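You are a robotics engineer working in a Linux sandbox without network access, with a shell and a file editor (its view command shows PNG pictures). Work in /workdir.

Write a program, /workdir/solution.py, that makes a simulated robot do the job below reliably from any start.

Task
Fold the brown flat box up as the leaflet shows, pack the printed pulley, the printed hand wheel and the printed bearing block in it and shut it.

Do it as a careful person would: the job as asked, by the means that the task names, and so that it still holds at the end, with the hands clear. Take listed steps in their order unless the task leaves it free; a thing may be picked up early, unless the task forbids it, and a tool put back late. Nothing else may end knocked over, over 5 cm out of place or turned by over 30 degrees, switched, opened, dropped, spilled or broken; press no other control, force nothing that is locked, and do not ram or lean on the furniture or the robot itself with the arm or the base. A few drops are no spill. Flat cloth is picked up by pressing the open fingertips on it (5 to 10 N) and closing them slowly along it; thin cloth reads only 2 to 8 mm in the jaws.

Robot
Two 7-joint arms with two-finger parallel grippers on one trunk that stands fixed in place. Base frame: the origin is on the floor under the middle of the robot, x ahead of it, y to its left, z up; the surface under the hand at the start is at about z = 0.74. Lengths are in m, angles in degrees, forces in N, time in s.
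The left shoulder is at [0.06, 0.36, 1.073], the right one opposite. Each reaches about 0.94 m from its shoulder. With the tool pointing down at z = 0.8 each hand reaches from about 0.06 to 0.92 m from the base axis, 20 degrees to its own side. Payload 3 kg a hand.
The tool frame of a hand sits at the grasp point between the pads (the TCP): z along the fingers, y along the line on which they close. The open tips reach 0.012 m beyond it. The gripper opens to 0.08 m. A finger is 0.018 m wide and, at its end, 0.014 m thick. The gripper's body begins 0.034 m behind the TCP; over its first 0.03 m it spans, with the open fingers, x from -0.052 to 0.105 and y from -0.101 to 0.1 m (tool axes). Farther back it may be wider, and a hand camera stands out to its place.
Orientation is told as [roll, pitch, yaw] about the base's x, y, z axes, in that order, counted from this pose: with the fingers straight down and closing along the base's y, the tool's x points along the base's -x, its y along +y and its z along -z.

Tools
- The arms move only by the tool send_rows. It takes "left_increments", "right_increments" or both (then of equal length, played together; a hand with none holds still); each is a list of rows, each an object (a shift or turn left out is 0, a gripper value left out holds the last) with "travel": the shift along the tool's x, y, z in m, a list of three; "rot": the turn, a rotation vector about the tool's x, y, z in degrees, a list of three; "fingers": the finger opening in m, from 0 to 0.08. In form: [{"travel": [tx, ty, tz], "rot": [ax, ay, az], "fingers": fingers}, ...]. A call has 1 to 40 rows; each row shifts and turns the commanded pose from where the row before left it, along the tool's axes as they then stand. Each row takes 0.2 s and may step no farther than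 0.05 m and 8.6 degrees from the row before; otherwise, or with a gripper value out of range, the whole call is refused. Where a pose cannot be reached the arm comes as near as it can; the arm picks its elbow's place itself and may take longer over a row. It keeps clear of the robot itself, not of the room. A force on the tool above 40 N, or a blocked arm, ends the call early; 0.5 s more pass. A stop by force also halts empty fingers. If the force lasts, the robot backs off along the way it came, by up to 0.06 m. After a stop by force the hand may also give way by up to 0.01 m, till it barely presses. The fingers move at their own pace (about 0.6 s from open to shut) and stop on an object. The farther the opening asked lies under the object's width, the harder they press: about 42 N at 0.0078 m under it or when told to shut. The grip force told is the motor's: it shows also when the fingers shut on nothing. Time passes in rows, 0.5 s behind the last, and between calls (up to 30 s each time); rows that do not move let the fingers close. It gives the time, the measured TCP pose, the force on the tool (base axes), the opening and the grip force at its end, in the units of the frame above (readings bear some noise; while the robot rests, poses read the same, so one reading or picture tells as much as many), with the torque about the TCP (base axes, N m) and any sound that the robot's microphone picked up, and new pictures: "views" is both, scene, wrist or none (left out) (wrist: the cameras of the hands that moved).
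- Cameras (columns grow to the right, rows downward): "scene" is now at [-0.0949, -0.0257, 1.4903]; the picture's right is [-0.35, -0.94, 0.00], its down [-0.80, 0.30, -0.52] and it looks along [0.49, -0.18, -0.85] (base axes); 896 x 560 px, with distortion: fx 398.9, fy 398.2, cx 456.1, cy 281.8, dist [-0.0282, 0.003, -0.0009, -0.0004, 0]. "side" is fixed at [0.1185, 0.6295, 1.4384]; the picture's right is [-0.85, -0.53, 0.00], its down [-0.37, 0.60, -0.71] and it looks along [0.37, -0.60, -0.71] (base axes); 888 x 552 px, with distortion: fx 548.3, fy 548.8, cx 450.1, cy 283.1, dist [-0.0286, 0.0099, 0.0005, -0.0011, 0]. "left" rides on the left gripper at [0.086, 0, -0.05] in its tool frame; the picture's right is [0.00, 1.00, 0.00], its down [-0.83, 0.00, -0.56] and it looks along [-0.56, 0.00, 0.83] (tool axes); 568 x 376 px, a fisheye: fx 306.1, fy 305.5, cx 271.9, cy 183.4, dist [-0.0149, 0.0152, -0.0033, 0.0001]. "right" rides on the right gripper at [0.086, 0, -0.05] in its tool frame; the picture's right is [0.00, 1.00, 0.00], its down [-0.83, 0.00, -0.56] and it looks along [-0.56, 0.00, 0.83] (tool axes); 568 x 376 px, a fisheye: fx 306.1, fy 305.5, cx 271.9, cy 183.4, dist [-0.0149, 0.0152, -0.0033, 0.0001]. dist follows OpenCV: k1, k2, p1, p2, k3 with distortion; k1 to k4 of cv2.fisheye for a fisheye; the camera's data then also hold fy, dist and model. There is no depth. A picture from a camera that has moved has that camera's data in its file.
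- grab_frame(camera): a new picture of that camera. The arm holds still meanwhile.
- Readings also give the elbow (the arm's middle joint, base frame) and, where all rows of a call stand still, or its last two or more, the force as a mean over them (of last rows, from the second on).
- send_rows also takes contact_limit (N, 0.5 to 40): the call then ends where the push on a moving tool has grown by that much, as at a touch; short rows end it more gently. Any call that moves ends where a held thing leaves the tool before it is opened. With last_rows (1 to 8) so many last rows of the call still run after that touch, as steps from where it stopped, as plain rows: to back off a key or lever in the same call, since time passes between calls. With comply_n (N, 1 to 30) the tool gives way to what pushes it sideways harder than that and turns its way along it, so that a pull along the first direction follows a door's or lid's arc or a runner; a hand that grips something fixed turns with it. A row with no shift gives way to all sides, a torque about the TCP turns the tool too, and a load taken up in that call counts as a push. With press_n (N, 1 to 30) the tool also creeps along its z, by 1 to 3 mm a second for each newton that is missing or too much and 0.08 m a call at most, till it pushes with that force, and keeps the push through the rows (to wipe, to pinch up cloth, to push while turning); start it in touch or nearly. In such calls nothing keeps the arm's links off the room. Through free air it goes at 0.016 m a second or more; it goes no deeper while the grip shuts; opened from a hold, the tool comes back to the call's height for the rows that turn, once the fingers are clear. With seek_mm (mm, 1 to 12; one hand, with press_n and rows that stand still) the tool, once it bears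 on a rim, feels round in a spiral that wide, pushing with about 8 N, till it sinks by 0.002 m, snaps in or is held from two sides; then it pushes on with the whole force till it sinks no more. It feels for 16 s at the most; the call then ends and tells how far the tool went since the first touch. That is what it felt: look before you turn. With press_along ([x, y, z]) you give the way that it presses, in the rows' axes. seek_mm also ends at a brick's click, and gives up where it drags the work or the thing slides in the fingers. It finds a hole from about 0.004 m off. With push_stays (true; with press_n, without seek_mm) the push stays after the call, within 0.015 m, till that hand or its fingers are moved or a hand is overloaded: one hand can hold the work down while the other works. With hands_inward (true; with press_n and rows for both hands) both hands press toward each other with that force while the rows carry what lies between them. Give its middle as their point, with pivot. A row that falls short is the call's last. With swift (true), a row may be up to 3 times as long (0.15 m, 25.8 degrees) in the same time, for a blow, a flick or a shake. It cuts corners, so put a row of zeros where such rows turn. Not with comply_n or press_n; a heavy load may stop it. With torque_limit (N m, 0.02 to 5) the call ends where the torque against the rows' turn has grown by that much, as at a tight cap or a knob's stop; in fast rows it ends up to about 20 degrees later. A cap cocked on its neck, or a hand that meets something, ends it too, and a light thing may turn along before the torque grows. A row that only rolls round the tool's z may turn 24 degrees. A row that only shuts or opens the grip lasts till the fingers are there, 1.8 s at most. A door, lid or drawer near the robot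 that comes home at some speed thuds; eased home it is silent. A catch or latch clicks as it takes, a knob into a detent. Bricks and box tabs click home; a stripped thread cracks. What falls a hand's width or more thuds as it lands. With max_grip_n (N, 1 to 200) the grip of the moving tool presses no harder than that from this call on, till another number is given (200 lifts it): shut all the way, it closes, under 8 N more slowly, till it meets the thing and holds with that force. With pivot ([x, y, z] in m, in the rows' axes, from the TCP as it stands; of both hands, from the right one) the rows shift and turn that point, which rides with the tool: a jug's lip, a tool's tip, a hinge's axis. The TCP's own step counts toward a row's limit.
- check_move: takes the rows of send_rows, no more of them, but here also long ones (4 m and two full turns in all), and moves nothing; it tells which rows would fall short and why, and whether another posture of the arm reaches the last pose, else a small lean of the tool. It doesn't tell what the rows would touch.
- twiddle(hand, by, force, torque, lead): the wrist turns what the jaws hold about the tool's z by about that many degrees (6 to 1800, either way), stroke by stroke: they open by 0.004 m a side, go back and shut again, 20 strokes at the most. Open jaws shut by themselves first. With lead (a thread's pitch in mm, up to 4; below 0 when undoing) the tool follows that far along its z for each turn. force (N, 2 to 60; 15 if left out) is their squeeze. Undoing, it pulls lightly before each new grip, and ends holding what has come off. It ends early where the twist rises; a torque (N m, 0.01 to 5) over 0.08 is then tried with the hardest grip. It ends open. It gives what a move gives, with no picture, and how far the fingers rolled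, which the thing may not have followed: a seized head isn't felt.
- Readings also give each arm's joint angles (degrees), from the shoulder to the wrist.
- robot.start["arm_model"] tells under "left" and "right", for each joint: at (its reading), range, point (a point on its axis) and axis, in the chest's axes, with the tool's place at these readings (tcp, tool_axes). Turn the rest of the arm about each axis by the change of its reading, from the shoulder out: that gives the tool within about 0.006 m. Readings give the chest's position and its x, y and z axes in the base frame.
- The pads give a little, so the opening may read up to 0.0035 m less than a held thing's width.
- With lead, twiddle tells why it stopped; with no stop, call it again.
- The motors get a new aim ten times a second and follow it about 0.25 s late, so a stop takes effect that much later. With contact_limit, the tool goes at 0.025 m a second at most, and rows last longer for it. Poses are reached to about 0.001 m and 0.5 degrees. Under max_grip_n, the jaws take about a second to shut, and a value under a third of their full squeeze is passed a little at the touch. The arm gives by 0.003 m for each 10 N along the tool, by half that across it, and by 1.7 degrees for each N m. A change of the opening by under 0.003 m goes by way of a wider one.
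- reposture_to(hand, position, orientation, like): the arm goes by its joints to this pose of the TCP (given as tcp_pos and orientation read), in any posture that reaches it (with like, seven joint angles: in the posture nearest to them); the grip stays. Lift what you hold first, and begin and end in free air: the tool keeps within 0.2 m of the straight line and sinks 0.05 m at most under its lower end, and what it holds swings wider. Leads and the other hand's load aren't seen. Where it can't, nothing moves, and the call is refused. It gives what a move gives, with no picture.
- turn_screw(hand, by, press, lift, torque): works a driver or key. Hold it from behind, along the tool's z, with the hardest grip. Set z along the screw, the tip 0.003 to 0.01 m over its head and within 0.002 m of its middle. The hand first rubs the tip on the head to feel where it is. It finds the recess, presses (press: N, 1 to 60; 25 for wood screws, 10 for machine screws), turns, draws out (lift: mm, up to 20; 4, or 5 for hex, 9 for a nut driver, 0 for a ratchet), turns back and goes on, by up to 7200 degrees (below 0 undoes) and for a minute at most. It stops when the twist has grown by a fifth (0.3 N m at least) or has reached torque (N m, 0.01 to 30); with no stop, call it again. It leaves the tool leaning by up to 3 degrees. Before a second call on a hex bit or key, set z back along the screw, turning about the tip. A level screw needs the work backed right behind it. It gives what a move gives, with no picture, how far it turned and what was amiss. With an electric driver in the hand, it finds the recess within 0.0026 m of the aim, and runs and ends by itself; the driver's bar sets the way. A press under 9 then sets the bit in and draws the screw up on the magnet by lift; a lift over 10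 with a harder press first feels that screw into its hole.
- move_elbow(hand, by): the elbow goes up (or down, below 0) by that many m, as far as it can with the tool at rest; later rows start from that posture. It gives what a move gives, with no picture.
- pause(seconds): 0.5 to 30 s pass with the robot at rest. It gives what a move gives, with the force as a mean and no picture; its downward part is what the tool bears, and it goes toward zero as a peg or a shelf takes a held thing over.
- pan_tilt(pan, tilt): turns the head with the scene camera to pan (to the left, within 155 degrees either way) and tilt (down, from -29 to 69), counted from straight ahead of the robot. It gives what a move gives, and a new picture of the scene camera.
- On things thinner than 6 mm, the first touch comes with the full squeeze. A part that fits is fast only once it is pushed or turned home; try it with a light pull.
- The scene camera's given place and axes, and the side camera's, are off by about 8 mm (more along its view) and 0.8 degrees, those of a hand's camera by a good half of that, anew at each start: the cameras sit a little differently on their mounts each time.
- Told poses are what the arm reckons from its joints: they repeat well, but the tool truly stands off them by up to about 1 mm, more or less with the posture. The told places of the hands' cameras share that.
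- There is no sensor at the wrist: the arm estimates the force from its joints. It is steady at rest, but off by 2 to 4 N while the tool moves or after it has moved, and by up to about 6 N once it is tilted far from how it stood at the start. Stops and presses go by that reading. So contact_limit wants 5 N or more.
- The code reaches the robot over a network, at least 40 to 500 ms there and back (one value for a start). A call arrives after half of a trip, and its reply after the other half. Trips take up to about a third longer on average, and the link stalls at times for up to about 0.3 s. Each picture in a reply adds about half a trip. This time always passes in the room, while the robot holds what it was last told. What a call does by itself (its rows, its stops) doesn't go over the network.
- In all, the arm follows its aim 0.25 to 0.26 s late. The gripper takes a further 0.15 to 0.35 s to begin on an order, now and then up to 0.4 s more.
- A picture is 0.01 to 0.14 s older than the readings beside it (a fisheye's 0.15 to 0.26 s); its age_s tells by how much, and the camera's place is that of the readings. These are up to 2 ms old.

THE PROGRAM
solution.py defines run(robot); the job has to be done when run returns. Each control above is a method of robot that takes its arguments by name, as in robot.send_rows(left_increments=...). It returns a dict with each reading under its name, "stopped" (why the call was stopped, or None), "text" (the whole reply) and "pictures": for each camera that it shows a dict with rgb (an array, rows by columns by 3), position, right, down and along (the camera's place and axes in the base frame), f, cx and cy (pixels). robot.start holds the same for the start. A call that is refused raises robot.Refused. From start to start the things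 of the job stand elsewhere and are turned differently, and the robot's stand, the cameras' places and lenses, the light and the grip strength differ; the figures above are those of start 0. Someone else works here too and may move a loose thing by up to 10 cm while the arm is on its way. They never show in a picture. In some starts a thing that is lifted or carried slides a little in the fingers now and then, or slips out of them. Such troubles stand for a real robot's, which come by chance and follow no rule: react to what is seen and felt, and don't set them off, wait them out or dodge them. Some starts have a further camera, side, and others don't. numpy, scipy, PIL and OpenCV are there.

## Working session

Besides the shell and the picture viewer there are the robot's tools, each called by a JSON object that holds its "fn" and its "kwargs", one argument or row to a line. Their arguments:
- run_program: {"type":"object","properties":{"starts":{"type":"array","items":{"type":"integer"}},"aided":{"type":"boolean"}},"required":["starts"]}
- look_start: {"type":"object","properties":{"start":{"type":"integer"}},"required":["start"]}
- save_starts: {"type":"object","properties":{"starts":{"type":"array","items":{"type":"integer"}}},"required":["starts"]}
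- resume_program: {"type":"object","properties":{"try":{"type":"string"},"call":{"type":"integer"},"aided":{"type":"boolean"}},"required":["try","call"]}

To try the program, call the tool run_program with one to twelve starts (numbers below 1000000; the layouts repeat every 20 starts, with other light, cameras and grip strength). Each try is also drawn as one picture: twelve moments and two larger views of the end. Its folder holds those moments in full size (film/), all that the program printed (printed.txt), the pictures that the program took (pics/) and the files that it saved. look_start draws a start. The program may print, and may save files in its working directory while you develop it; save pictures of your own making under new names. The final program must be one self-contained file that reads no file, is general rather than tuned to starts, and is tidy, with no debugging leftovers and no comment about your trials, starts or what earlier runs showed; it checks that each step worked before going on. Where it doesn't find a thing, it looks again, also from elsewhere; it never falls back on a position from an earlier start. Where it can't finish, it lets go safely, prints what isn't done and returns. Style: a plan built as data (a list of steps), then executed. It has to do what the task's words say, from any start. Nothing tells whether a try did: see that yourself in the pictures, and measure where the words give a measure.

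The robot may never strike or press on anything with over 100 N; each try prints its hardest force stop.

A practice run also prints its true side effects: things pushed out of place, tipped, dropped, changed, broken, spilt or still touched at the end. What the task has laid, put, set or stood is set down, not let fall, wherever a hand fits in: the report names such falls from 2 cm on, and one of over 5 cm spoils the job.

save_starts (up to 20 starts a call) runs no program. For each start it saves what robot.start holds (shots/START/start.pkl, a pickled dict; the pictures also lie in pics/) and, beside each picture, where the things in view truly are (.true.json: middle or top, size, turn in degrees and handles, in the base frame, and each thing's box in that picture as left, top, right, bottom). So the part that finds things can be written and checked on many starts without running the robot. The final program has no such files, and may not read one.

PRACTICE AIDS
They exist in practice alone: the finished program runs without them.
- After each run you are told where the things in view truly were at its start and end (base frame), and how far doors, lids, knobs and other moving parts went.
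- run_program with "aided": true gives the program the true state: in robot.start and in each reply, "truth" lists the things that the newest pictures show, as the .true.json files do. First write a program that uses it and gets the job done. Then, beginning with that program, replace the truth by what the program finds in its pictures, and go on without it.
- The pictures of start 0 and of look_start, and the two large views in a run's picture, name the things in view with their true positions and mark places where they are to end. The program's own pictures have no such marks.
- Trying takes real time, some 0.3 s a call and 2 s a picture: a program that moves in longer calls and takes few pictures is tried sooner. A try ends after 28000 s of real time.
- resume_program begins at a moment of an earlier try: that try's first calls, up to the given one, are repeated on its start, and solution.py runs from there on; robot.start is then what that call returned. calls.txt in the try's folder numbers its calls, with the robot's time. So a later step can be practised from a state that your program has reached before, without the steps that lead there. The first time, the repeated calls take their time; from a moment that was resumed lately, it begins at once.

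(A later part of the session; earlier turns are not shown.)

```bash
cd /workdir && sed -n 1,420p dev/steps.py
```

```text
# ---------------------------------------------------------------- the hands, in the box's frame

CLEAR = 0.13                # finger ends at this height pass over the walls
REST = {'left': pose(0.55, 0.5, 0.96, -90), 'right': pose(0.55, -0.3, 0.96, 90)}
POSTURE = {'left': [-55, 1, 39, 133, 0, 46, -106], 'right': [-12, -1, 19, 136, 0, 45, -83]}
AWAY = {'left': 1, 'right': -1}
OTHER = {'left': 'right', 'right': 'left'}


class Panel:
    """A flat panel as one finger works on it: `crease` is the point of its crease in line with the finger."""

    def __init__(self, crease, outward, length, yaw, face=FINGER_Y):
        self.crease, self.outward = np.array(crease, float), np.array(outward, float)
        self.length, self.yaw, self.face = length, yaw, face

    def finger(self, out, up, lean=(0, 0)):
        """The hand with its foremost lower edge so far out from the crease and so high."""
        p = pose(*(self.crease + self.outward * (out + self.face)), up, self.yaw, lean)
        return raised(p, corner_drop(p))


class Hands:
    """Moves and touches that the steps are made of."""

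    def __init__(self, robot):
        self.robot, self.arms, self.box, self.gripper = robot, Arms(robot), Frame(0, 0, 0), None

    def at(self, hand):
        return self.box.into(self.arms.aim[hand])

    def reached(self, hand):
        return self.box.into(self.arms.measured(hand))

    def lag(self, hand):
        return (self.reached(hand) - self.at(hand))[:3]

    def felt(self, hand):
        force = self.arms.force(hand)
        return np.r_[force[:2] @ turn2(self.box.yaw), force[2]]

    def go(self, step=0.04, turn=8.0, options=None, **ways):
        """Moves hands along poses; tells whether a touch that was asked for ended the move.

        A jolt, or a thing that leaves the jaws, stops both hands; they take up their work again slowly, after a jolt only once."""
        ways, options, jolts = {hand: [self.box.out(p) for p in poses] for hand, poses in ways.items()}, options or {}, 0
        for _ in range(4):
            stopped = self.arms.move(ways, step, turn, **options)
            if 'out of reach' in self.arms.last['text']:
                raise Trouble('a pose is out of reach')
            if not stopped or self.arms.touched():
                return bool(stopped)
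            jolts += 'left the tool' not in stopped
            if jolts > 1:
                break
            undone, step = self.arms.undone, min(step, 0.008)
            for hand in set(HANDS) - set(ways):
                self.arms.move({hand: undone[hand]}, 0.004)
            ways = {hand: undone[hand] for hand in ways}
        raise Trouble(f'a move was cut short: {stopped}')

    def over(self, hand, goal, height=CLEAR):
        """The way up, across and down to a pose."""
        now, top = self.at(hand), max(height, goal[2])
        return [changed(now, z=max(now[2], top)), changed(goal, z=top), goal]

    def easy_yaw(self, hand, yaw):
        """Of a yaw and its opposite, the one nearer to the middle of the wrist's range, as the arm stands."""
        middle = self.at(hand)[3] - AWAY[hand] * (self.arms.joints(hand)[6] + 45)
        return middle + (yaw - middle + 90) % 180 - 90

    def rest(self, *hands):
        """Takes hands up and out of the way, and their arms back to the usual posture."""
        ways = {hand: [changed(self.at(hand), z=max(CLEAR, self.at(hand)[2])), self.box.into(REST[hand])]
                for hand in hands if np.abs(self.arms.aim[hand] - REST[hand]).max() > 1e-6}
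        if ways:
            self.go(**ways)
        self.gripper = None
        for hand in ways:
            if np.abs(self.arms.joints(hand) - POSTURE[hand]).max() > 12 or np.abs(self.lag(hand)).max() > 0.003:
                self.arms.reposture(hand, REST[hand], POSTURE[hand])

    def let_go(self):
        """Sets down what a hand carries, opens what grips, and draws both hands up."""
        for hand in HANDS:
            self.arms.settle(hand)
            gripping = hand == self.gripper and self.arms.width(hand) - self.at(hand)[6] > 0.0012
            if gripping and self.arms.width(hand) > 0.03:
                self.arms.move({hand: [self.box.out(changed(self.at(hand), z=0.01))]}, contact_limit=7)
            if gripping:
                self.arms.move({hand: [changed(self.arms.aim[hand], jaws=min(0.08, self.arms.width(hand) + 0.045))]},
                               max_grip_n=200)
        self.arms.move({hand: [raised(self.arms.aim[hand], np.clip(0.2 - self.at(hand)[2], 0.01, 0.13))] for hand in HANDS}, step=0.015)

    def loaded(self, hand, p, force):
        """Where to aim so that the hand stands at p while this force acts on it."""
        R = turn2(self.box.yaw)
        give = self.arms.give(hand, np.r_[R @ force[:2], force[2]])
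        return p - np.r_[give[:2] @ R, give[2], 0, 0, 0, 0]

    def pin(self, hand, spot, drag=(0, 0), newtons=26, level=CARD, hover=0.002):
        """Presses the card on the table and keeps on pressing; drags on it against the other hand's push."""
        want = np.r_[-np.array(drag, float), newtons]
        self.arms.settle(hand)
        self.go(**{hand: [changed(spot, z=level + corner_drop(spot) + hover)]}, step=0.02)
        idle, touch = self.felt(hand), changed(spot, z=level + 0.5 * corner_drop(spot))
        way = [touch, self.loaded(hand, touch, 0.8 * want)]
        for _ in range(4):
            self.go(**{hand: way}, step=0.004)
            lack = want - (self.felt(hand) - idle)
            if np.abs(lack).max() < 3:
                return
            way = [self.loaded(hand, way[-1], np.clip(lack, -9, 9))]
        if abs(lack[2]) > 7:
            raise Trouble('the card could not be held down')

    def feel_floor(self, hand, panel):
        """A height just clear of the table, from a light touch on the flat panel."""
        spot = panel.finger(panel.length - 0.012, 0)
        self.go(**{hand: [changed(spot, z=self.at(hand)[2]), changed(spot, z=CARD + 0.003)]}, step=0.015)
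        self.arms.settle(hand)
        for depth in (0.0015, 0.003, 0.0045):
            self.go(**{hand: [changed(spot, z=CARD - depth)]}, step=0.0015)
            top = self.reached(hand)[2]
            if top - (CARD - depth) > 0.0012:
                self.go(**{hand: [changed(spot, z=0.008)]})
                return top - CARD + 0.0009
        raise Trouble('no card under the fingers')

    def feel_rim(self, hand, panel, floor):
        """Comes down beside a panel and in until it touches; tells how far out its rim is."""
        outside = panel.length + 0.005
        self.go(**{hand: [panel.finger(outside, np.clip(self.at(hand)[2], 0.008, 0.04)), panel.finger(outside, floor + 0.0015)]},
                step=0.015)
        self.arms.settle(hand)
        self.go(**{hand: [panel.finger(outside, floor)]}, step=0.001)
        idle = self.felt(hand)
        for out in panel.length - np.arange(0, 0.0121, 0.002):
            self.go(**{hand: [panel.finger(out, floor)]}, step=0.0015)
            lag = self.lag(hand)[:2] @ panel.outward
            if lag / 0.0004 + (self.felt(hand) - idle)[:2] @ panel.outward > 5.5:
                return out + lag
        raise Trouble('the rim of a panel was not felt')

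    def bears(self, hand, panel):
        """Whether a panel holds the hand back from moving inward."""
        return (self.lag(hand) / 0.0004 + self.felt(hand))[:2] @ panel.outward > 3

    def lift_panel(self, hand, panel, floor, top=34, bite=11, hold=0):
        """Lifts a flat panel by friction on its rim, so that it keeps a small angle; tells how far off its rim lay."""
        for lower in (0, 0.0002, 0.0003, 0.0003, 0.0004, 0.0004):
            shift = self.feel_rim(hand, panel, floor - lower) - panel.length
            way = []
            for a in np.linspace(0, top, 7):
                p = panel.finger(shift + panel.length * cosd(a), floor - lower + panel.length * sind(a))
                way.append(self.loaded(hand, p, np.r_[panel.outward * bite, -0.25 * bite * (a > 0)]))
            self.go(**{hand: way}, step=0.0025)
            held = self.bears(hand, panel)
            if held and hold:
                self.arms.pause(hold)
            self.go(**{hand: [panel.finger(panel.length + 0.008, panel.length * sind(top))]}, step=0.015)
            if held:
                return shift
        raise Trouble('a panel could not be lifted')

    def sweep_panel(self, hand, panel, floor, top, reach, lean=(0, 0), start=10, hold=6, firmly=False):
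        """Pushes a lifted panel over and holds it there until the crease has set; `firmly` presses it to its stop."""
        L = panel.length
        shift = self.feel_rim(hand, panel, floor) - L * cosd(start) if start < 20 else 0
        if abs(shift) > 0.008:
            raise Trouble('a panel is not where it was')
        way = []
        for a in np.linspace(start, top, int((top - start) / 10) + 2):
            if a < 90:
                out, up = L * cosd(a) + CARD / 2 * sind(a), np.clip(L * sind(a) - 0.008, floor + 0.001, reach)
                if start >= 20:
                    up = min(up, np.interp(a, [55, 88], [0.012, reach]))
                force = np.r_[panel.outward * np.interp(a, [20, 60], [10, 6]), np.interp(a, [20, 70], [-2, 0])]
            else:
                out, up = reach * cosd(a) + CARD / 2 * sind(a), CARD / 2 + reach * sind(a) - CARD / 2 * cosd(a)
                out -= firmly * np.interp(a, [100, top], [0, 0.005])
                force = 0.2 / reach * np.r_[panel.outward * sind(a), -cosd(a)]
            p = panel.finger(shift + out, up, np.array(lean) * np.interp(out, [0.01, 0.035], [1, 0]))
            way.append((a, self.loaded(hand, p, force)))
        self.go(**{hand: [p for a, p in way]}, step=0.007)
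        for _ in range(4 * firmly):
            if self.lag(hand)[2] < 0.005:
                self.go(**{hand: [raised(self.at(hand), -0.0025)]}, step=0.0025)
        self.arms.pause(hold)
        self.go(**{hand: [way[-1][1]]}, step=0.003)
        self.go(**{hand: [p for a, p in way[::-1] if a >= 70] + [panel.finger(L + 0.008, reach + 0.005)]}, step=0.015)

    def start_panel(self, hand, panel, top, reach, lean=(0, 0), hold=2):
        """Folds a panel that lies flat."""
        self.go(**{hand: [panel.finger(panel.length + 0.006, 0.04)]})
        floor = self.feel_floor(hand, panel)
        self.lift_panel(hand, panel, floor)
        self.sweep_panel(hand, panel, floor, top, reach, lean, hold=hold)

    def finish_panel(self, hand, panel, top, reach, lean, **how):
        """Folds on a panel that stands up a little."""
        self.go(**{hand: [panel.finger(panel.length + 0.008, 0.04), panel.finger(panel.length + 0.008, 0.01)]})
        self.sweep_panel(hand, panel, 0.004, top, reach, lean, start=25, **how)


# ---------------------------------------------------------------- looking

HEAD_AIMS = ((8, 52), (25, 45), (-15, 52))
VIEW_HEIGHT, VIEW_LEAN, VIEW_REACH, VIEW_LIMIT = 0.18, 22, 0.68, (0.8, 0.32)
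WORK_AREA = np.array([(0.2, -0.55, TABLE_Z), (0.85, -0.55, TABLE_Z), (0.85, 0.6, TABLE_Z), (0.2, 0.6, TABLE_Z)])


class Eyes(Hands):
    """Keeps the box's place and the angles of its panels up to date."""

    def __init__(self, robot):
        super().__init__(robot)
        self.angles, self.mounts = {}, {camera: np.zeros(6) for camera in MOUNT_SPREAD}
        self.scene, self.table, self.head, self.lost, self.noticed = None, None, None, False, 0

    def picture(self, camera):
        around = (0.5, 0.1)
        if camera != 'scene':
            around = self.arms.aim[camera][:2]
            self.arms.pause(0.5)
        return Picture(camera, self.robot.grab_frame(camera=camera)['pictures'][camera], self.mounts, around)

    def view(self, target, yaw=0):
        """A picture from the right hand's camera, looking down on a place on the table from as near as it reaches."""
        ahead = turn2(yaw) @ (1, 0)
        tips = np.minimum(target + 0.027 * ahead, VIEW_LIMIT)
        wrist = tips + 0.11 * ahead - SHOULDER['right']
        back = wrist * min(0, VIEW_REACH / np.linalg.norm(wrist) - 1)
        goal = pose(*(tips + 0.45 * back), TABLE_Z + VIEW_HEIGHT, yaw, VIEW_LEAN * ahead + 110 * back, 0.08)
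        self.go(right=self.over('right', self.box.into(goal)))
        return self.picture('right')

    def expect_unmoved(self):
        """Raises if card or a part shows where the last look had bare table.

        A grey arm passes for bare table, so what shows from behind one raises only once."""
        scene = self.picture('scene')
        area = cv2.fillConvexPoly(np.zeros(scene.shape, np.uint8), scene.project(WORK_AREA).astype(np.int32), 1)
        things = np.max([scene.card()] + [6 * scene.shade(part) for part in PARTS.values()], axis=0)
        fresh = cv2.morphologyEx(things * self.scene.bare() * (area > self.noticed), cv2.MORPH_OPEN, np.ones((2, 2), np.uint8))
        if fresh.sum() > 80:
            self.noticed = np.maximum(self.noticed, cv2.dilate(fresh, np.ones((5, 5), np.uint8)))
            raise Trouble('something on the table has been moved')

    def approach(self, **goals):
        """Brings hands over their work, and makes sure that all still lies as it did."""
        self.go(**{hand: self.over(hand, goal) for hand, goal in goals.items()})
        self.expect_unmoved()

    def scan(self, near, reach, turn, shapes, calibrate=False):
        """Finds the box with the scene camera, which turns elsewhere if it must."""
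        self.rest(*HANDS)
        for aim in sorted(HEAD_AIMS, key=lambda aim: aim != self.head):
            if aim != self.head:
                self.head = aim
                self.arms.take(self.robot.pan_tilt(pan=aim[0], tilt=aim[1]))
            self.scene = self.picture('scene')
            box, shape = search_box(self.scene, near, reach, turn, self.angles, shapes)
            box, _, _ = fit_box([self.scene], box, {**self.angles, **shape}, dict.fromkeys(shape, 12), calibrate, (0.03, 0.02, 0.012, 0.006))
            box, angles, share = recognise([self.scene], box, self.angles, shapes)
            if share > 0.5:
                return box, angles
        raise Trouble('the box was not found')

    def survey(self):
        """Finds the flat box, and corrects the cameras' mounts by its outline."""
        box, _ = self.scan(Frame(0.55, 0.1, 0), 0.5, 180, [{}], calibrate=True)
        box.yaw = wrap(box.yaw)
        pictures = [self.scene] + [self.view(box.point((0, 0.04)), yaw) for yaw in (180, 90, 0)]
        self.rest('right')
        self.expect_unmoved()
        self.box, _, share = fit_box(pictures, box, {}, {}, True)
        if share < 0.5:
            raise Trouble('the pictures of the box do not agree')
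        self.table = Table(self.scene, self.box, {})

    def found(self):
        return self.table is not None

    def look(self, shapes=({},), at=0.0):
        """Looks at the box anew. `shapes` are the angles that the last step may have left, the likeliest first.

        The hand's camera takes a closer look at this place along the box, unless that is None."""
        reach, turn = (0.3, 60) if self.lost else (0.15, 25)
        self.lost = True
        box, angles = self.scan(self.box, reach, turn, shapes)
        if at is not None:
            pictures = [self.scene, self.view(box.point((0, at)))]
            self.rest('right')
            self.expect_unmoved()
            box, angles, share = recognise(pictures, box, self.angles, shapes)
            if share < 0.5:
                raise Trouble('the pictures of the box do not agree')
        self.box, self.angles, self.lost = box, angles, False
        self.table = Table(self.scene, box, angles)

    def stands(self, name, usual, least):
        """Looks whether a panel stays folded up by at least this angle."""
        self.look([{name: a} for a in sorted({usual, *range(0, 111, 10)}, key=lambda a: abs(a - usual))],
                  at=np.mean(PANELS[name][3], axis=0)[1])
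        return self.angles[name] >= least


# ---------------------------------------------------------------- the steps

# Where the box is best laid for a stretch of the work, between which bounds and up to which turn the arms can do that
# work, and which rectangles (x, y to x, y in the box's frame) want free table.
Stage = namedtuple('Stage', 'best low high turn room')
STAGES = {'side': Stage((0.46, 0.12), (0.36, 0.02), (0.5, 0.28), 7, [(-0.075, -0.15, 0.24, 0.2), (-0.075, -0.2, 0.09, 0.31)]),
          'ears': Stage((0.46, 0.12), (0.39, 0.06), (0.5, 0.24), 7, [(-0.075, -0.15, 0.17, 0.31), (-0.075, -0.2, 0.09, 0.31)]),
          'wings': Stage((0.47, -0.07), (0.36, -0.09), (0.49, 0.0), 7, [(-0.075, 0.15, 0.23, 0.36), (-0.075, -0.13, 0.11, 0.15)]),
          'lid': Stage((0.47, -0.07), (0.44, -0.09), (0.49, 0.0), 2.5, [(-0.075, -0.19, 0.14, 0.4)])}
LID_REACH = FLAP_Y - END_Y
GRIP_Z = 0.01
FRONT_ROOM = (-0.022, -0.245), (0.024, -0.1)
FLOOR_HOLD = pose(-0.035, 0.048, 0.03, -90, (12, 8))
LID_HOLD = pose(-0.018, 0.205, 0.03, 90, (-18, -8))


class Job(Eyes):
    def __init__(self, robot):
        super().__init__(robot)
        self.stage, self.goals, self.curled = None, [], False

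    def place_for(self, stage):
        """The place with the most room, also between the front wall and the parts that still lie about."""
        best, low, high, _, room = STAGES[stage]
        room = [Grid(r[:2], r[2:], 0.005).xy for r in room]
        about = [place.xy for name, place in self.table.parts.items() if not self.holds(name)]

        def cost(xy):
            lack = sum(1 - ROOM.read(self.table.top, xy + points).mean() for points in room)
            return 30 * lack + 10 * crowding(np.reshape(about, (-1, 2)) - xy).sum() + np.linalg.norm(xy - best)

        return Frame(*min(Grid(low, np.add(high, 0.001), 0.01).xy.reshape(-1, 2), key=cost), 0)

    def lies_at(self, goal, stage, slack=1):
        return (np.linalg.norm(self.box.xy - goal.xy) < 0.02 * slack
                and abs(wrap(self.box.yaw - goal.yaw)) < STAGES[stage].turn * slack)

    def keep_in_place(self):
        """Slides the box back if it has strayed, unless the lid leans over it."""
        if self.lost:
            raise Trouble('the place of the box is not known')
        if self.goals and not self.lies_at(self.goals[-1], self.stage, 2) and self.opening() > 120:
            self.slide(self.stage)
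            self.look()

    def slide(self, stage):
        """Takes the box by its near side and slides it to its place, turning it where it is farthest from its neighbours."""
        goal, angle = self.place_for(stage), self.angles['near side']
        self.stage, self.goals = stage, self.goals * (stage == self.stage) + [goal]
        if self.lies_at(goal, stage):
            return
        turning = min(self.box.xy[0], goal.xy[0]), max(self.box.xy[1], goal.xy[1])
        way = [(*self.box.xy, self.box.yaw), (*turning, self.box.yaw), (*turning, goal.yaw), (*goal.xy, goal.yaw)]
        self.make_way(np.vstack([rim[0, :, :2] for a, b in zip(way, way[1:]) for place in np.linspace(a, b, 20)
                                 for rim in folded(Frame(*place), self.angles).values()]))
        grip = pose(-SIDE_X - 0.032 * cosd(angle), -0.03, CARD / 2 + 0.032 * sind(angle), 90, (angle - 90, 0), 0.035)
        above = grip + np.array([-0.05 * cosd(angle), 0, 0.05, 0, 0, 0, 0])
        self.approach(right=above)
        self.go(right=[grip], step=0.02)
        self.grip_card('right', changed(grip, jaws=0))
        self.go(right=[self.box.into(Frame(*place).out(changed(grip, jaws=0))) for place in way[1:]], step=0.012, turn=3)
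        self.box = goal
        self.go(right=[grip])
        self.go(right=[above])

    def in_place(self, stage):
        """Whether the box lies where a new look would have it, or where a second look has sent it."""
        self.look()
        return any(self.lies_at(goal, stage) for goal in [self.place_for(stage)] + self.goals[1:] * (stage == self.stage))

    def make_way(self, points):
        """Sets aside the parts that lie at these points of the table, where the box or a hand is to go."""
        for name in PARTS:
            if name in self.table.parts and not self.holds(name) and self.table.gap(points, name) < -0.004:
                self.carry(name, self.spot_aside(name, points), 0)
                self.look(at=None)
                if name in self.table.parts and self.table.gap(points, name) < -0.004:
                    raise Trouble(f'the {name} still lies in the way')

    def keep_free(self, low, high):
        """Makes way for a hand in a rectangle of the box's frame."""
        self.make_way(self.box.point(Grid(np.minimum(low, high), np.maximum(low, high), 0.004).xy.reshape(-1, 2)))

    def grip_card(self, hand, grip, thickness=CARD):
        self.gripper = hand
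        self.go(**{hand: [grip]}, step=0.004)
        if not -0.002 < self.arms.width(hand) - thickness < 0.003:
            raise Trouble('the jaws did not close on the card as they should')

    def fold_side(self, where):
        sx, hand = ACROSS[where], {'near': 'right', 'far': 'left'}[where]
        s, holder = AWAY[hand], OTHER[hand]
        hold = pose(-sx * 0.025, -s * 0.045, 0.03, 0, (-sx * 12, -s * 18))
        middle, end = (Panel((sx * SIDE_X, s * y), (sx, 0), SIDE_L, -s * 90) for y in (0.018, 0.066))
        self.keep_free((sx * 0.13, -0.09), (sx * 0.195, 0.09))
        self.approach(**{holder: hold, hand: changed(middle.finger(SIDE_L + 0.006, 0.1), y=s * 0.05)})
        self.pin(holder, hold, (sx * 4, 0))
        if self.angles.get(where + ' side', 0) < 25:
            self.start_panel(hand, middle, 66, 0.036)
        self.finish_panel(hand, end, 140, 0.041, (0, s * 11), hold=9, firmly=True)

    def fold_ear(self, where, end):
        """Takes an ear in the jaws and turns it about its crease."""
        sx, sy, side, top = ACROSS[where], ALONG[end], self.angles[where + ' side'], 152
        hand = 'left' if (where, end) == ('far', 'back') else 'right'
        hold = pose(0, -0.17, 0.03, 90, jaws=0.07) if hand == 'left' else pose(0.055, 0.295, 0.03, -90, (15, 12))
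        up, out = np.array([sx * cosd(side), 0, sind(side)]), np.array([sx * sind(side), 0, -cosd(side)])
        root = np.array([sx * SIDE_X, sy * SIDE_Y, CARD / 2]) + 0.03 * up
        self.go(**{OTHER[hand]: self.over(OTHER[hand], hold),
                   hand: self.over(hand, pose(*root[:2], CLEAR, self.at(hand)[3], jaws=0.03))})
```

```bash
cd /workdir && cat /tmp/rp2.py; echo ------; cat /tmp/rp.py; echo -----; cat dev/vision.py
```

```text
exec(open('/tmp/rp.py').read())
P={n:f for n,c,f in pics('067_start255')}; M=new_mounts()
def scan(sc,near,reach,turn,A,shapes,cal=False):
    box,shape=search_box(sc,near,reach,turn,A,shapes); print('  search',box.xy.round(3),box.yaw,shape)
    box,_,_=fit_box([sc],box,{**A,**shape},dict.fromkeys(shape,12),cal,(0.03,0.02,0.012,0.006))
    return recognise([sc],box,A,shapes)
sc=pic(P[6],M); box,_,sh=scan(sc,Frame(.55,.1,0),.5,180,{},[{}],True)
box,_,sh=fit_box([sc]+[pic(P[n],M) for n in(10,13,17)],box,{},{},True); print(box.xy,box.yaw,sh)
A={'near side':82}; box=Frame(.48,.15,0); ims=[]
for s,r in((87,90),(137,140),(169,172),(201,204)):
    shapes=[{'far side':a} for a in sorted(range(0,111,10),key=lambda a:abs(a-86))] if s>87 else [{}]
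    sc,ri=pic(P[s],M),pic(P[r],M); b,an,sh=scan(sc,box,.15,25,A,shapes); print(s,b.xy.round(3),round(b.yaw,1),an,sh)
    box,A,sh=recognise([sc,ri],b,A,shapes); print('   ',box.xy.round(3),round(box.yaw,1),A,sh)
    if s in(137,201): ims+=[draw(sc,box,A,3),draw(ri,box,A,1,crop=False)]
H=376; ims=[cv2.resize(i,None,fx=H/i.shape[0],fy=H/i.shape[0])[:H] for i in ims]; rows=[np.hstack(ims[:2]),np.hstack(ims[2:])]; W=min(r.shape[1] for r in rows)
cv2.imwrite('/tmp/a.png',np.vstack([r[:,:W] for r in rows]))
------
import sys,re,os; sys.path.insert(0,'/workdir/dev')
exec(open('/workdir/dev/vis.py').read())
def pics(run): return sorted((int(os.path.basename(f)[:3]),os.path.basename(f)[4:-4],f) for f in glob.glob('/workdir/runs/%s/pics/*.png'%run))
def pic(f,M):
    d=json.load(open(f[:-4]+'.json')); cam=os.path.basename(f)[4:-4]; d['rgb']=cv2.imread(f)[...,::-1].copy()
    return Picture(cam,d,M,(.5,.1) if cam=='scene' else (np.array(d['position'])+.06*np.array(d['along']))[:2])
-----


# ---------------------------------------------------------------- the box
# Its own frame: the origin is the middle of its floor, y points to the lid's end, x away from the robot.

CARD = 0.003
WALL = 0.0525                               # height of the creases on top of the walls
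SIDE_X, SIDE_Y, SIDE_L = 0.0866, 0.0883, 0.0514
END_Y, LID_Y, ROLL_Y = 0.0916, 0.1426, 0.1495
FRONT_L = 0.107                             # front wall, wall top and inner wall in a row
WING_X, WING_L = 0.082, 0.043
FLAP_Y, FLAP_L = 0.3157, 0.0423
ACROSS, ALONG = {'near': -1, 'far': 1}, {'front': -1, 'back': 1}


def strip(half, y0, y1, half1=None):
    return [(-half, y0), (half, y0), (half1 or half, y1), (-(half1 or half), y1)]


def panel_table():
    """Name -> (parent, a point of the crease, outward direction, outline), all in the flat blank."""
    inner = [(0.0838, -ROLL_Y), (0.0812, -0.1988), (0.064, -0.1988), (0.063, -0.202), (0.031, -0.202), (0.030, -0.1988)]
    panels = {'floor': (None, None, None, strip(SIDE_X, -END_Y, END_Y)),
              'front': ('floor', (0, -END_Y), (0, -1), strip(0.0877, -END_Y, -LID_Y)),
              'top': ('front', (0, -LID_Y), (0, -1), strip(0.084, -LID_Y, -ROLL_Y)),
              'inner': ('top', (0, -ROLL_Y), (0, -1), inner + [(-x, y) for x, y in inner[::-1]]),
              'back': ('floor', (0, END_Y), (0, 1), strip(0.0877, END_Y, LID_Y)),
              'lid': ('back', (0, LID_Y), (0, 1), strip(0.083, LID_Y, FLAP_Y)),
              'flap': ('lid', (0, FLAP_Y), (0, 1), strip(0.0776, FLAP_Y, 0.3587, 0.0656))}
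    side = [(SIDE_X, -SIDE_Y), (SIDE_X + SIDE_L, -SIDE_Y), (SIDE_X + SIDE_L, SIDE_Y), (SIDE_X, SIDE_Y)]
    wing = [(WING_X, 0.148), (0.0915, 0.152), (0.101, 0.1587), (0.110, 0.169), (0.1178, 0.1817), (WING_X + WING_L, 0.199),
            (WING_X + WING_L, 0.293), (WING_X, 0.309)]
    for where, sx in ACROSS.items():
        panels[where + ' side'] = ('floor', (sx * SIDE_X, 0), (sx, 0), [(sx * x, y) for x, y in side])
        panels[where + ' wing'] = ('lid', (sx * WING_X, 0), (sx, 0), [(sx * x, y) for x, y in wing])
        for end, sy in ALONG.items():
            tip = 0.1476 - 0.0009 * sy
            ear = [(0.0895, SIDE_Y), (0.136, SIDE_Y), (0.136, 0.128), (0.126, tip), (0.0895, tip)]
            panels[f'{where} {end} ear'] = (where + ' side', (0, sy * SIDE_Y), (0, sy), [(sx * x, sy * y) for x, y in ear])
    return panels


PANELS = panel_table()


def along_outline(outline, gap=0.004):
    """Points on the two faces of a panel along its outline."""
    corners = np.array(outline + outline[:1], float)
    flat = np.vstack([np.linspace(a, b, max(1, round(np.linalg.norm(b - a) / gap)), endpoint=False)
                      for a, b in zip(corners, corners[1:])])
    return np.stack([np.c_[flat, np.full(len(flat), z)] for z in (0, CARD)])


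RIMS = {name: along_outline(panel[3]) for name, panel in PANELS.items()}


def folded(box, angles):
    """The outlines of all panels in the base frame: name -> [face, point, xyz]."""
    places, rims = {None: (Rotation.from_euler('z', box.yaw, degrees=True).as_matrix(), np.r_[box.xy, TABLE_Z])}, {}
    for name, (parent, crease, outward, _) in PANELS.items():
        R, t = places[parent]
        if angles.get(name):
            Q = Rotation.from_rotvec(np.array([outward[1], -outward[0], 0]) * angles[name], degrees=True).as_matrix()
            pivot = np.r_[crease, CARD / 2]
            R, t = R @ Q, t + R @ (pivot - Q @ pivot)
        places[name] = R, t
        rims[name] = RIMS[name] @ R.T + t
    return rims


# ---------------------------------------------------------------- pictures

MOUNT_SPREAD = {'scene': np.r_[0.008, 0.008, 0.014, np.radians([0.8] * 3)],
                'right': np.r_[[0.005] * 3, np.radians([0.5] * 3)]}


class Picture:
    """A picture with its camera. Colours are told against the table's, which takes the light's cast out."""

    def __init__(self, camera, data, mounts, around):
        self.camera, self.data, self.mounts = camera, data, mounts
        self.shape = data['rgb'].shape[:2]
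        light = np.log(cv2.GaussianBlur(data['rgb'].astype(np.float32), (0, 0), 0.6) + 4)
        self.colour = np.dstack([light[..., 0] - light[..., 2], light[..., 1] - light[..., 2], light[..., 1]])
        near = self.flatten(self.colour, Grid(np.add(around, -0.3), np.add(around, 0.3), 0.006)).reshape(-1, 3)
        near = near[np.isfinite(near[:, 0])]
        if len(near) < 200:
            raise Trouble('the table is out of view')
        table = near[near[:, 0] < np.percentile(near[:, 0], 25)]
        for _ in range(3):
            table = near[(np.abs(near - np.median(table, axis=0)) < [0.07, 0.05, 0.4]).all(axis=1)]
        self.colour -= np.median(table, axis=0)

    def project(self, points, mount=None):
        data, mount = self.data, self.mounts[self.camera] if mount is None else mount
        seen = (points - data['position']) @ np.array([data['right'], data['down'], data['along']]).T
        x, y, z = np.moveaxis((seen - mount[:3]) @ Rotation.from_rotvec(mount[3:]).as_matrix(), -1, 0)
        k = data['dist']
        if data['model'] == 'fisheye':
            r = np.hypot(x, y) + 1e-9
            t = np.minimum(np.arctan2(r, z), 1.5)
            scale = t * np.polyval([k[3], k[2], k[1], k[0], 1], t * t) / r
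            u, v = x * scale, y * scale
        else:
            a, b = x / np.maximum(z, 0.05), y / np.maximum(z, 0.05)
            r2 = np.minimum(a * a + b * b, 4)
            scale = np.polyval([k[4], k[1], k[0], 1], r2)
            u = a * scale + 2 * k[2] * a * b + k[3] * (r2 + 2 * a * a)
            v = b * scale + k[2] * (r2 + 2 * b * b) + 2 * k[3] * a * b
        return np.stack([data['f'] * u + data['cx'], data['fy'] * v + data['cy']], axis=-1)

    @staticmethod
    def sample(layer, pixels, outside=np.nan):
        pixels = pixels.astype(np.float32)
        return cv2.remap(layer, pixels[..., 0], pixels[..., 1], cv2.INTER_LINEAR, borderValue=(outside,) * 3)

    def flatten(self, layer, grid, z=0.0):
        """A layer of the picture as seen from straight above, on a level at this height."""
        return self.sample(layer, self.project(np.dstack([grid.xy, np.full(grid.xy.shape[:2], TABLE_Z + z)])))

    def cardness(self):
        """From -1 on the table to 1 on card; 0 on what is too gaudy or too white for either."""
        warm, green, bright = np.moveaxis(self.colour, -1, 0)
        plain = (np.abs(green - 0.6 * warm) < 0.2) & (warm < 1.3) & ((warm > 0.35) | (bright < 0.4))
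        return np.clip((warm - 0.36) / 0.1, -1, 1) * plain

    def card(self):
        warm, green = self.colour[..., 0], self.colour[..., 1]
        return ((np.abs(warm - 0.62) < 0.2) & (np.abs(green - 0.6 * warm) < 0.1)).astype(np.uint8)

    def bare(self):
        warm, green, bright = np.moveaxis(cv2.GaussianBlur(self.colour, (0, 0), 1), -1, 0)
        return ((np.abs(warm) < 0.075) & (np.abs(green) < 0.06) & (np.abs(bright + 0.25) < 0.7)).astype(np.float32)

    def shade(self, part):
        """The pixels that have a part's colour."""
        warm, green = self.colour[..., 0], self.colour[..., 1]
        return {'teal': (warm < -0.2) & (green > -0.05), 'red': (warm - 1.65 * green > 0.42) & (green < 0.3),
                'yellow': (green > 0.62) & (warm > 0.8)}[part.colour].astype(np.float32)

    def cover(self, rims):
        """Where the panels hide the table."""
        mask = np.zeros(self.shape, np.uint8)
        for rim in rims.values():
            faces = np.round(self.project(rim) * 16).astype(np.int32)
            for outline in (faces[0], faces[1], faces.mean(axis=0).astype(np.int32)):
                cv2.fillPoly(mask, [outline], 1, shift=4)
        return mask.astype(np.float32)

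    def edges(self, rims, search):
        """Measures the edge of the card wherever the model has one against the table.

        Gives the model's points (as indices), the outward directions, the measured places along these, and how
        many points were tried."""
        points = np.concatenate(list(rims.values()), axis=1)
        ahead = np.concatenate([np.roll(rim, -1, axis=1) for rim in rims.values()], axis=1)
        faces = self.project(points)
        tangent = self.project(ahead[0]) - faces[0]
        length = np.linalg.norm(tangent, axis=1)
        index = np.tile(np.flatnonzero(length > 0.6), 2)
        tangent = tangent[index] / length[index, None]
        normal = tangent[:, ::-1] * [1, -1] * np.repeat([1, -1], len(index) // 2)[:, None]
        face = (((faces[1] - faces[0])[index] * normal).sum(axis=1) > 0).astype(int)
        pixel = faces[face, index]
        beyond = pixel[:, None] + normal[:, None] * np.array([1.8, 3.5, 6])[:, None]
        free = (self.sample(self.cover(rims), beyond, 1) < 0.25).all(axis=1)
        index, face, pixel, normal, tangent = (a[free] for a in (index, face, pixel, normal, tangent))
        if not len(index):
            return (face, index), normal, np.zeros(0), 0
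        distance = np.linalg.norm(points[0].mean(axis=0) - self.data['position'])
        reach = max(2, round(search * self.data['f'] / distance))
        steps = np.arange(-2 * reach - 7, 2 * reach + 8) / 2
        line = pixel[:, None] + normal[:, None] * steps[:, None]
        warm = np.mean([self.sample(self.colour[..., 0], line + tangent[:, None] * s) for s in (-1, 0, 1)], axis=0)
        windows = np.lib.stride_tricks.sliding_window_view(np.clip(np.nan_to_num(warm, nan=0.3), -0.1, 0.65), 15, axis=1)
        inside, outside = windows[..., :4].mean(axis=2), windows[..., -4:].mean(axis=2)
        best = (windows[..., :7].mean(axis=2) - windows[..., -7:].mean(axis=2)).argmax(axis=1)
        rows = np.arange(len(best))
        inside, outside, window = inside[rows, best], outside[rows, best], windows[rows, best]
        share = (window[:, 3:-3] - outside[:, None]) / np.maximum(inside - outside, 0.1)[:, None]
        offset = steps[best + 7] + (share.sum(axis=1) - 4.5) / 2
        good = (inside > 0.42) & (outside < 0.32) & (inside - outside > 0.22) & (np.abs(offset) < reach + 1)
        return (face[good], index[good]), normal[good], ((pixel * normal).sum(axis=1) + offset)[good], len(good)


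class Grid:
    """Squares on the table: rows run along x, columns along y."""

    def __init__(self, low, high, size):
        self.size = size
        self.x, self.y = (np.arange(a, b, size) for a, b in zip(low, high))
        self.xy = np.stack(np.meshgrid(self.x, self.y, indexing='ij'), axis=-1)

    def read(self, layer, xy):
        """A layer's values at these places."""
        index = np.round((np.asarray(xy) - self.xy[0, 0]) / self.size).astype(int)
        return layer[tuple(np.moveaxis(np.clip(index, 0, np.array(layer.shape) - 1), -1, 0))]


def search_box(picture, near, reach, turn, angles, shapes):
    """The place and the shape with which the box covers the most card and the least table, within a reach and a turn of `near`."""
    size, half, best = 0.006, 70, (-np.inf, None, None)
    span = (half + round(reach / size)) * size
    grid = Grid(near.xy - span, near.xy + span + size / 2, size)
    card = np.nan_to_num(picture.flatten(picture.cardness(), grid))
    eye = np.array(picture.data['position']) - (0, 0, TABLE_Z)
    for rank, shape in enumerate(shapes):
        for yaw in near.yaw + np.arange(-turn, turn + 1, 5):
            mask = np.zeros((2 * half + 1,) * 2, np.uint8)
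            for rim in folded(Frame(*near.xy, yaw), {**angles, **shape}).values():
                shadow = eye[:2] + (rim[0, :, :2] - eye[:2]) * eye[2] / (eye[2] + TABLE_Z - rim[0, :, 2:])
                cv2.fillPoly(mask, [np.round((shadow - near.xy)[:, ::-1] / size + half).astype(np.int32)], 1)
            weights = 2.0 * mask - cv2.dilate(mask, np.ones((7, 7), np.uint8))
            _, score, _, (column, row) = cv2.minMaxLoc(cv2.matchTemplate(card, weights.astype(np.float32), cv2.TM_CCORR))
            if score - 0.3 * rank > best[0]:
                best = score - 0.3 * rank, Frame(*grid.xy[row + half, column + half], yaw), shape
    return best[1:]


def best_shape(pictures, box, angles, shapes):
    """Of these sets of angles, the one with which the box covers the most card and the least table; in doubt the first."""
    cards = [picture.cardness() for picture in pictures]

    def score(rank):
        rims = folded(box, {**angles, **shapes[rank]})
        return sum((picture.cover(rims) * card).sum() for picture, card in zip(pictures, cards)) - 8 * rank

    return shapes[max(range(len(shapes)), key=score)]


def fit_box(pictures, box, angles, loose, calibrate=False, searches=(0.02, 0.012, 0.006, 0.003, 0.003)):
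    """Fits the box's place and the angles in `loose` (name -> spread) to the edges of the card.

    With `calibrate` it also corrects the cameras' mounts. Gives the place, the angles and the share of the
    outline that was found where the fit has it."""
    cameras = sorted({picture.camera for picture in pictures}) if calibrate else []
    mounts = pictures[0].mounts
    values = np.concatenate([box.xy, [box.yaw], [angles.get(name, 0) for name in loose]] + [mounts[c] for c in cameras])
    prior = np.r_[values[:3 + len(loose)], np.zeros(6 * len(cameras))]
    spread = np.concatenate([[0.05, 0.05, 10], list(loose.values())] + [MOUNT_SPREAD[c] for c in cameras])

    def unpack(v):
        return Frame(*v[:3]), {**angles, **dict(zip(loose, v[3:]))}, {**mounts, **dict(zip(cameras, v[3 + len(loose):].reshape(-1, 6)))}

    def misfit(v):
        place, bent, mount = unpack(v)
        points = np.concatenate(list(folded(place, bent).values()), axis=1)
        return np.concatenate([(picture.project(points[index], mount[picture.camera]) * normal).sum(axis=1) - edge
                               for picture, (index, normal, edge, _) in zip(pictures, found)])

    for search in searches:
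        found = [picture.edges(folded(*unpack(values)[:2]), search) for picture in pictures]
        errors = misfit(values)
        slopes = np.stack([(misfit(values + 0.01 * step) - errors) / 0.01 for step in np.diag(spread)], axis=1)
        change = np.zeros(len(values))
        for scale in (4, 2, 1):
            weights = 0.3 / (1 + ((errors + slopes @ change) / (scale * (0.3 + 100 * search))) ** 2)
            change = -np.linalg.solve(slopes.T * weights @ slopes + np.eye(len(values)),
                                      slopes.T * weights @ errors + (values - prior) / spread)
        values = values + change * spread
        mounts.update(unpack(values)[2])
    share = (np.abs(misfit(values)) < 1.2).sum() / max(1, sum(f[3] for f in found))
    return *unpack(values)[:2], share


def recognise(pictures, box, angles, shapes):
    """Chooses among the shapes and fits the box, from a place that is nearly right; gives what `fit_box` gives."""
    for searches in ((0.012, 0.006), (0.012, 0.006, 0.003, 0.003)):
        shape = best_shape(pictures, box, angles, shapes)
        loose = {**{name: 3 for name, angle in angles.items() if angle}, **dict.fromkeys(shape, 12)}
        box, bent, share = fit_box(pictures, box, {**angles, **shape}, loose, searches=searches)
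    return box, bent, share


# ---------------------------------------------------------------- the table and the parts

Part = namedtuple('Part', 'colour length width place')
PARTS = {'pulley': Part('teal', 0.048, 0.048, (-0.04, 0.026)),
         'hand wheel': Part('red', 0.05, 0.05, (0.04, 0.026)),
         'bearing block': Part('yellow', 0.064, 0.036, (0.0, -0.028))}
PART_H = 0.02
CIRCLE = np.array([(cosd(a), sind(a)) for a in range(0, 360, 30)])
ROOM = Grid((-0.05, -0.7), (1.15, 0.9), 0.004)


class Place(Frame):
    """Where a part lies, with x along its length, and whether the hand's camera saw it stand on its edge."""

    def __init__(self, x, y, yaw, on_edge):
        super().__init__(x, y, yaw)
        self.on_edge = on_edge


def patches(mask):
    """The convex outlines of the patches in a mask."""
    mask = cv2.morphologyEx((mask > 0.5).astype(np.uint8), cv2.MORPH_CLOSE, np.ones((3, 3), np.uint8))
    return [cv2.convexHull(c) for c in cv2.findContours(mask, cv2.RETR_EXTERNAL, cv2.CHAIN_APPROX_SIMPLE)[0]]


def find_part(picture, part, grid, where=None):
    """A part's place: its outline is what its colour covers both at its foot and at its top."""
    shade, levels = picture.shade(part), []
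    for z in (0.002, PART_H):
        level = np.zeros(grid.xy.shape[:2], np.uint8)
        for outline in patches(picture.flatten(shade, grid, z)):
            cv2.fillConvexPoly(level, outline, 1)
        levels.append(level)
    best, found = 0.9, None
    for outline in patches(levels[0] & levels[1]):
        corners = cv2.boxPoints(cv2.minAreaRect(outline))[:, ::-1] * grid.size + grid.xy[0, 0]
        short, long = sorted((corners[1] - corners[0], corners[2] - corners[1]), key=np.linalg.norm)
        sizes = np.linalg.norm([long, short], axis=1) + grid.size
        misfit, middle = np.abs(np.log(sizes / (part.length, part.width))).max(), corners.mean(axis=0)
        if misfit < best and (where is None or ROOM.read(where, middle)):
            on_edge = picture.camera != 'scene' and sizes[1] < PART_H + 0.013
            best, found = misfit, Place(*middle, np.degrees(np.arctan2(long[1], long[0])), on_edge)
    return found


class Table:
    """What the scene camera shows: the parts, and the table top as far as nothing but they and the box lie on it."""

    def __init__(self, scene, box, angles):
        hidden = cv2.dilate(scene.cover(folded(box, angles)), np.ones((9, 9), np.uint8))
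        top = (scene.flatten(np.maximum(scene.bare(), hidden), ROOM) > 0.5).astype(np.uint8)
        labels = cv2.connectedComponents(cv2.morphologyEx(top, cv2.MORPH_OPEN, np.ones((3, 3), np.uint8)))[1]
        top = (labels == ROOM.read(labels, box.xy)).astype(np.uint8)
        near = cv2.dilate(top, np.ones((19, 19), np.uint8))
        places = {name: find_part(scene, part, ROOM, near) for name, part in PARTS.items()}
        self.parts = {name: place for name, place in places.items() if place}
        for name in self.parts:
            blot = cv2.dilate(scene.shade(PARTS[name]), np.ones((11, 11), np.uint8))
            top |= (scene.flatten(blot, ROOM) > 0.5) & (np.linalg.norm(ROOM.xy - self.parts[name].xy, axis=2) < 0.07)
        self.top = cv2.morphologyEx(top, cv2.MORPH_CLOSE, np.ones((5, 5), np.uint8))

    def gap(self, points, name):
        """How near these points come to a part; below 0 they reach into it."""
        part, local = PARTS[name], self.parts[name].local(points)
        if part.length == part.width:
            return np.linalg.norm(local, axis=-1).min() - part.width / 2
        return (np.abs(local) - (part.length / 2, part.width / 2)).max(axis=-1).min()

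    def room(self, points, but):
        """How near these points come to any part but one."""
        return min([self.gap(points, name) for name in self.parts if name != but] + [1.0])


def outline_of(part):
    return (CIRCLE if part.length == part.width else np.clip(2 * CIRCLE, -1, 1)) * (part.length / 2, part.width / 2)
```

```bash
cd /workdir && python3 - <<'P'
from PIL import Image
d='runs/068_start275/pics/'
ims=[Image.open(d+n).convert('RGB') for n in ['071_scene.png','080_scene.png']]
r=[Image.open(d+n).convert('RGB') for n in ['074_right.png','091_right.png']]
W=Image.new('RGB',(1464,1120))
for i in range(2):
    W.paste(ims[i],(0,560*i)); W.paste(r[i],(896,560*i))
W.save('/tmp/m.png')
P
```

```text
(no output)
```

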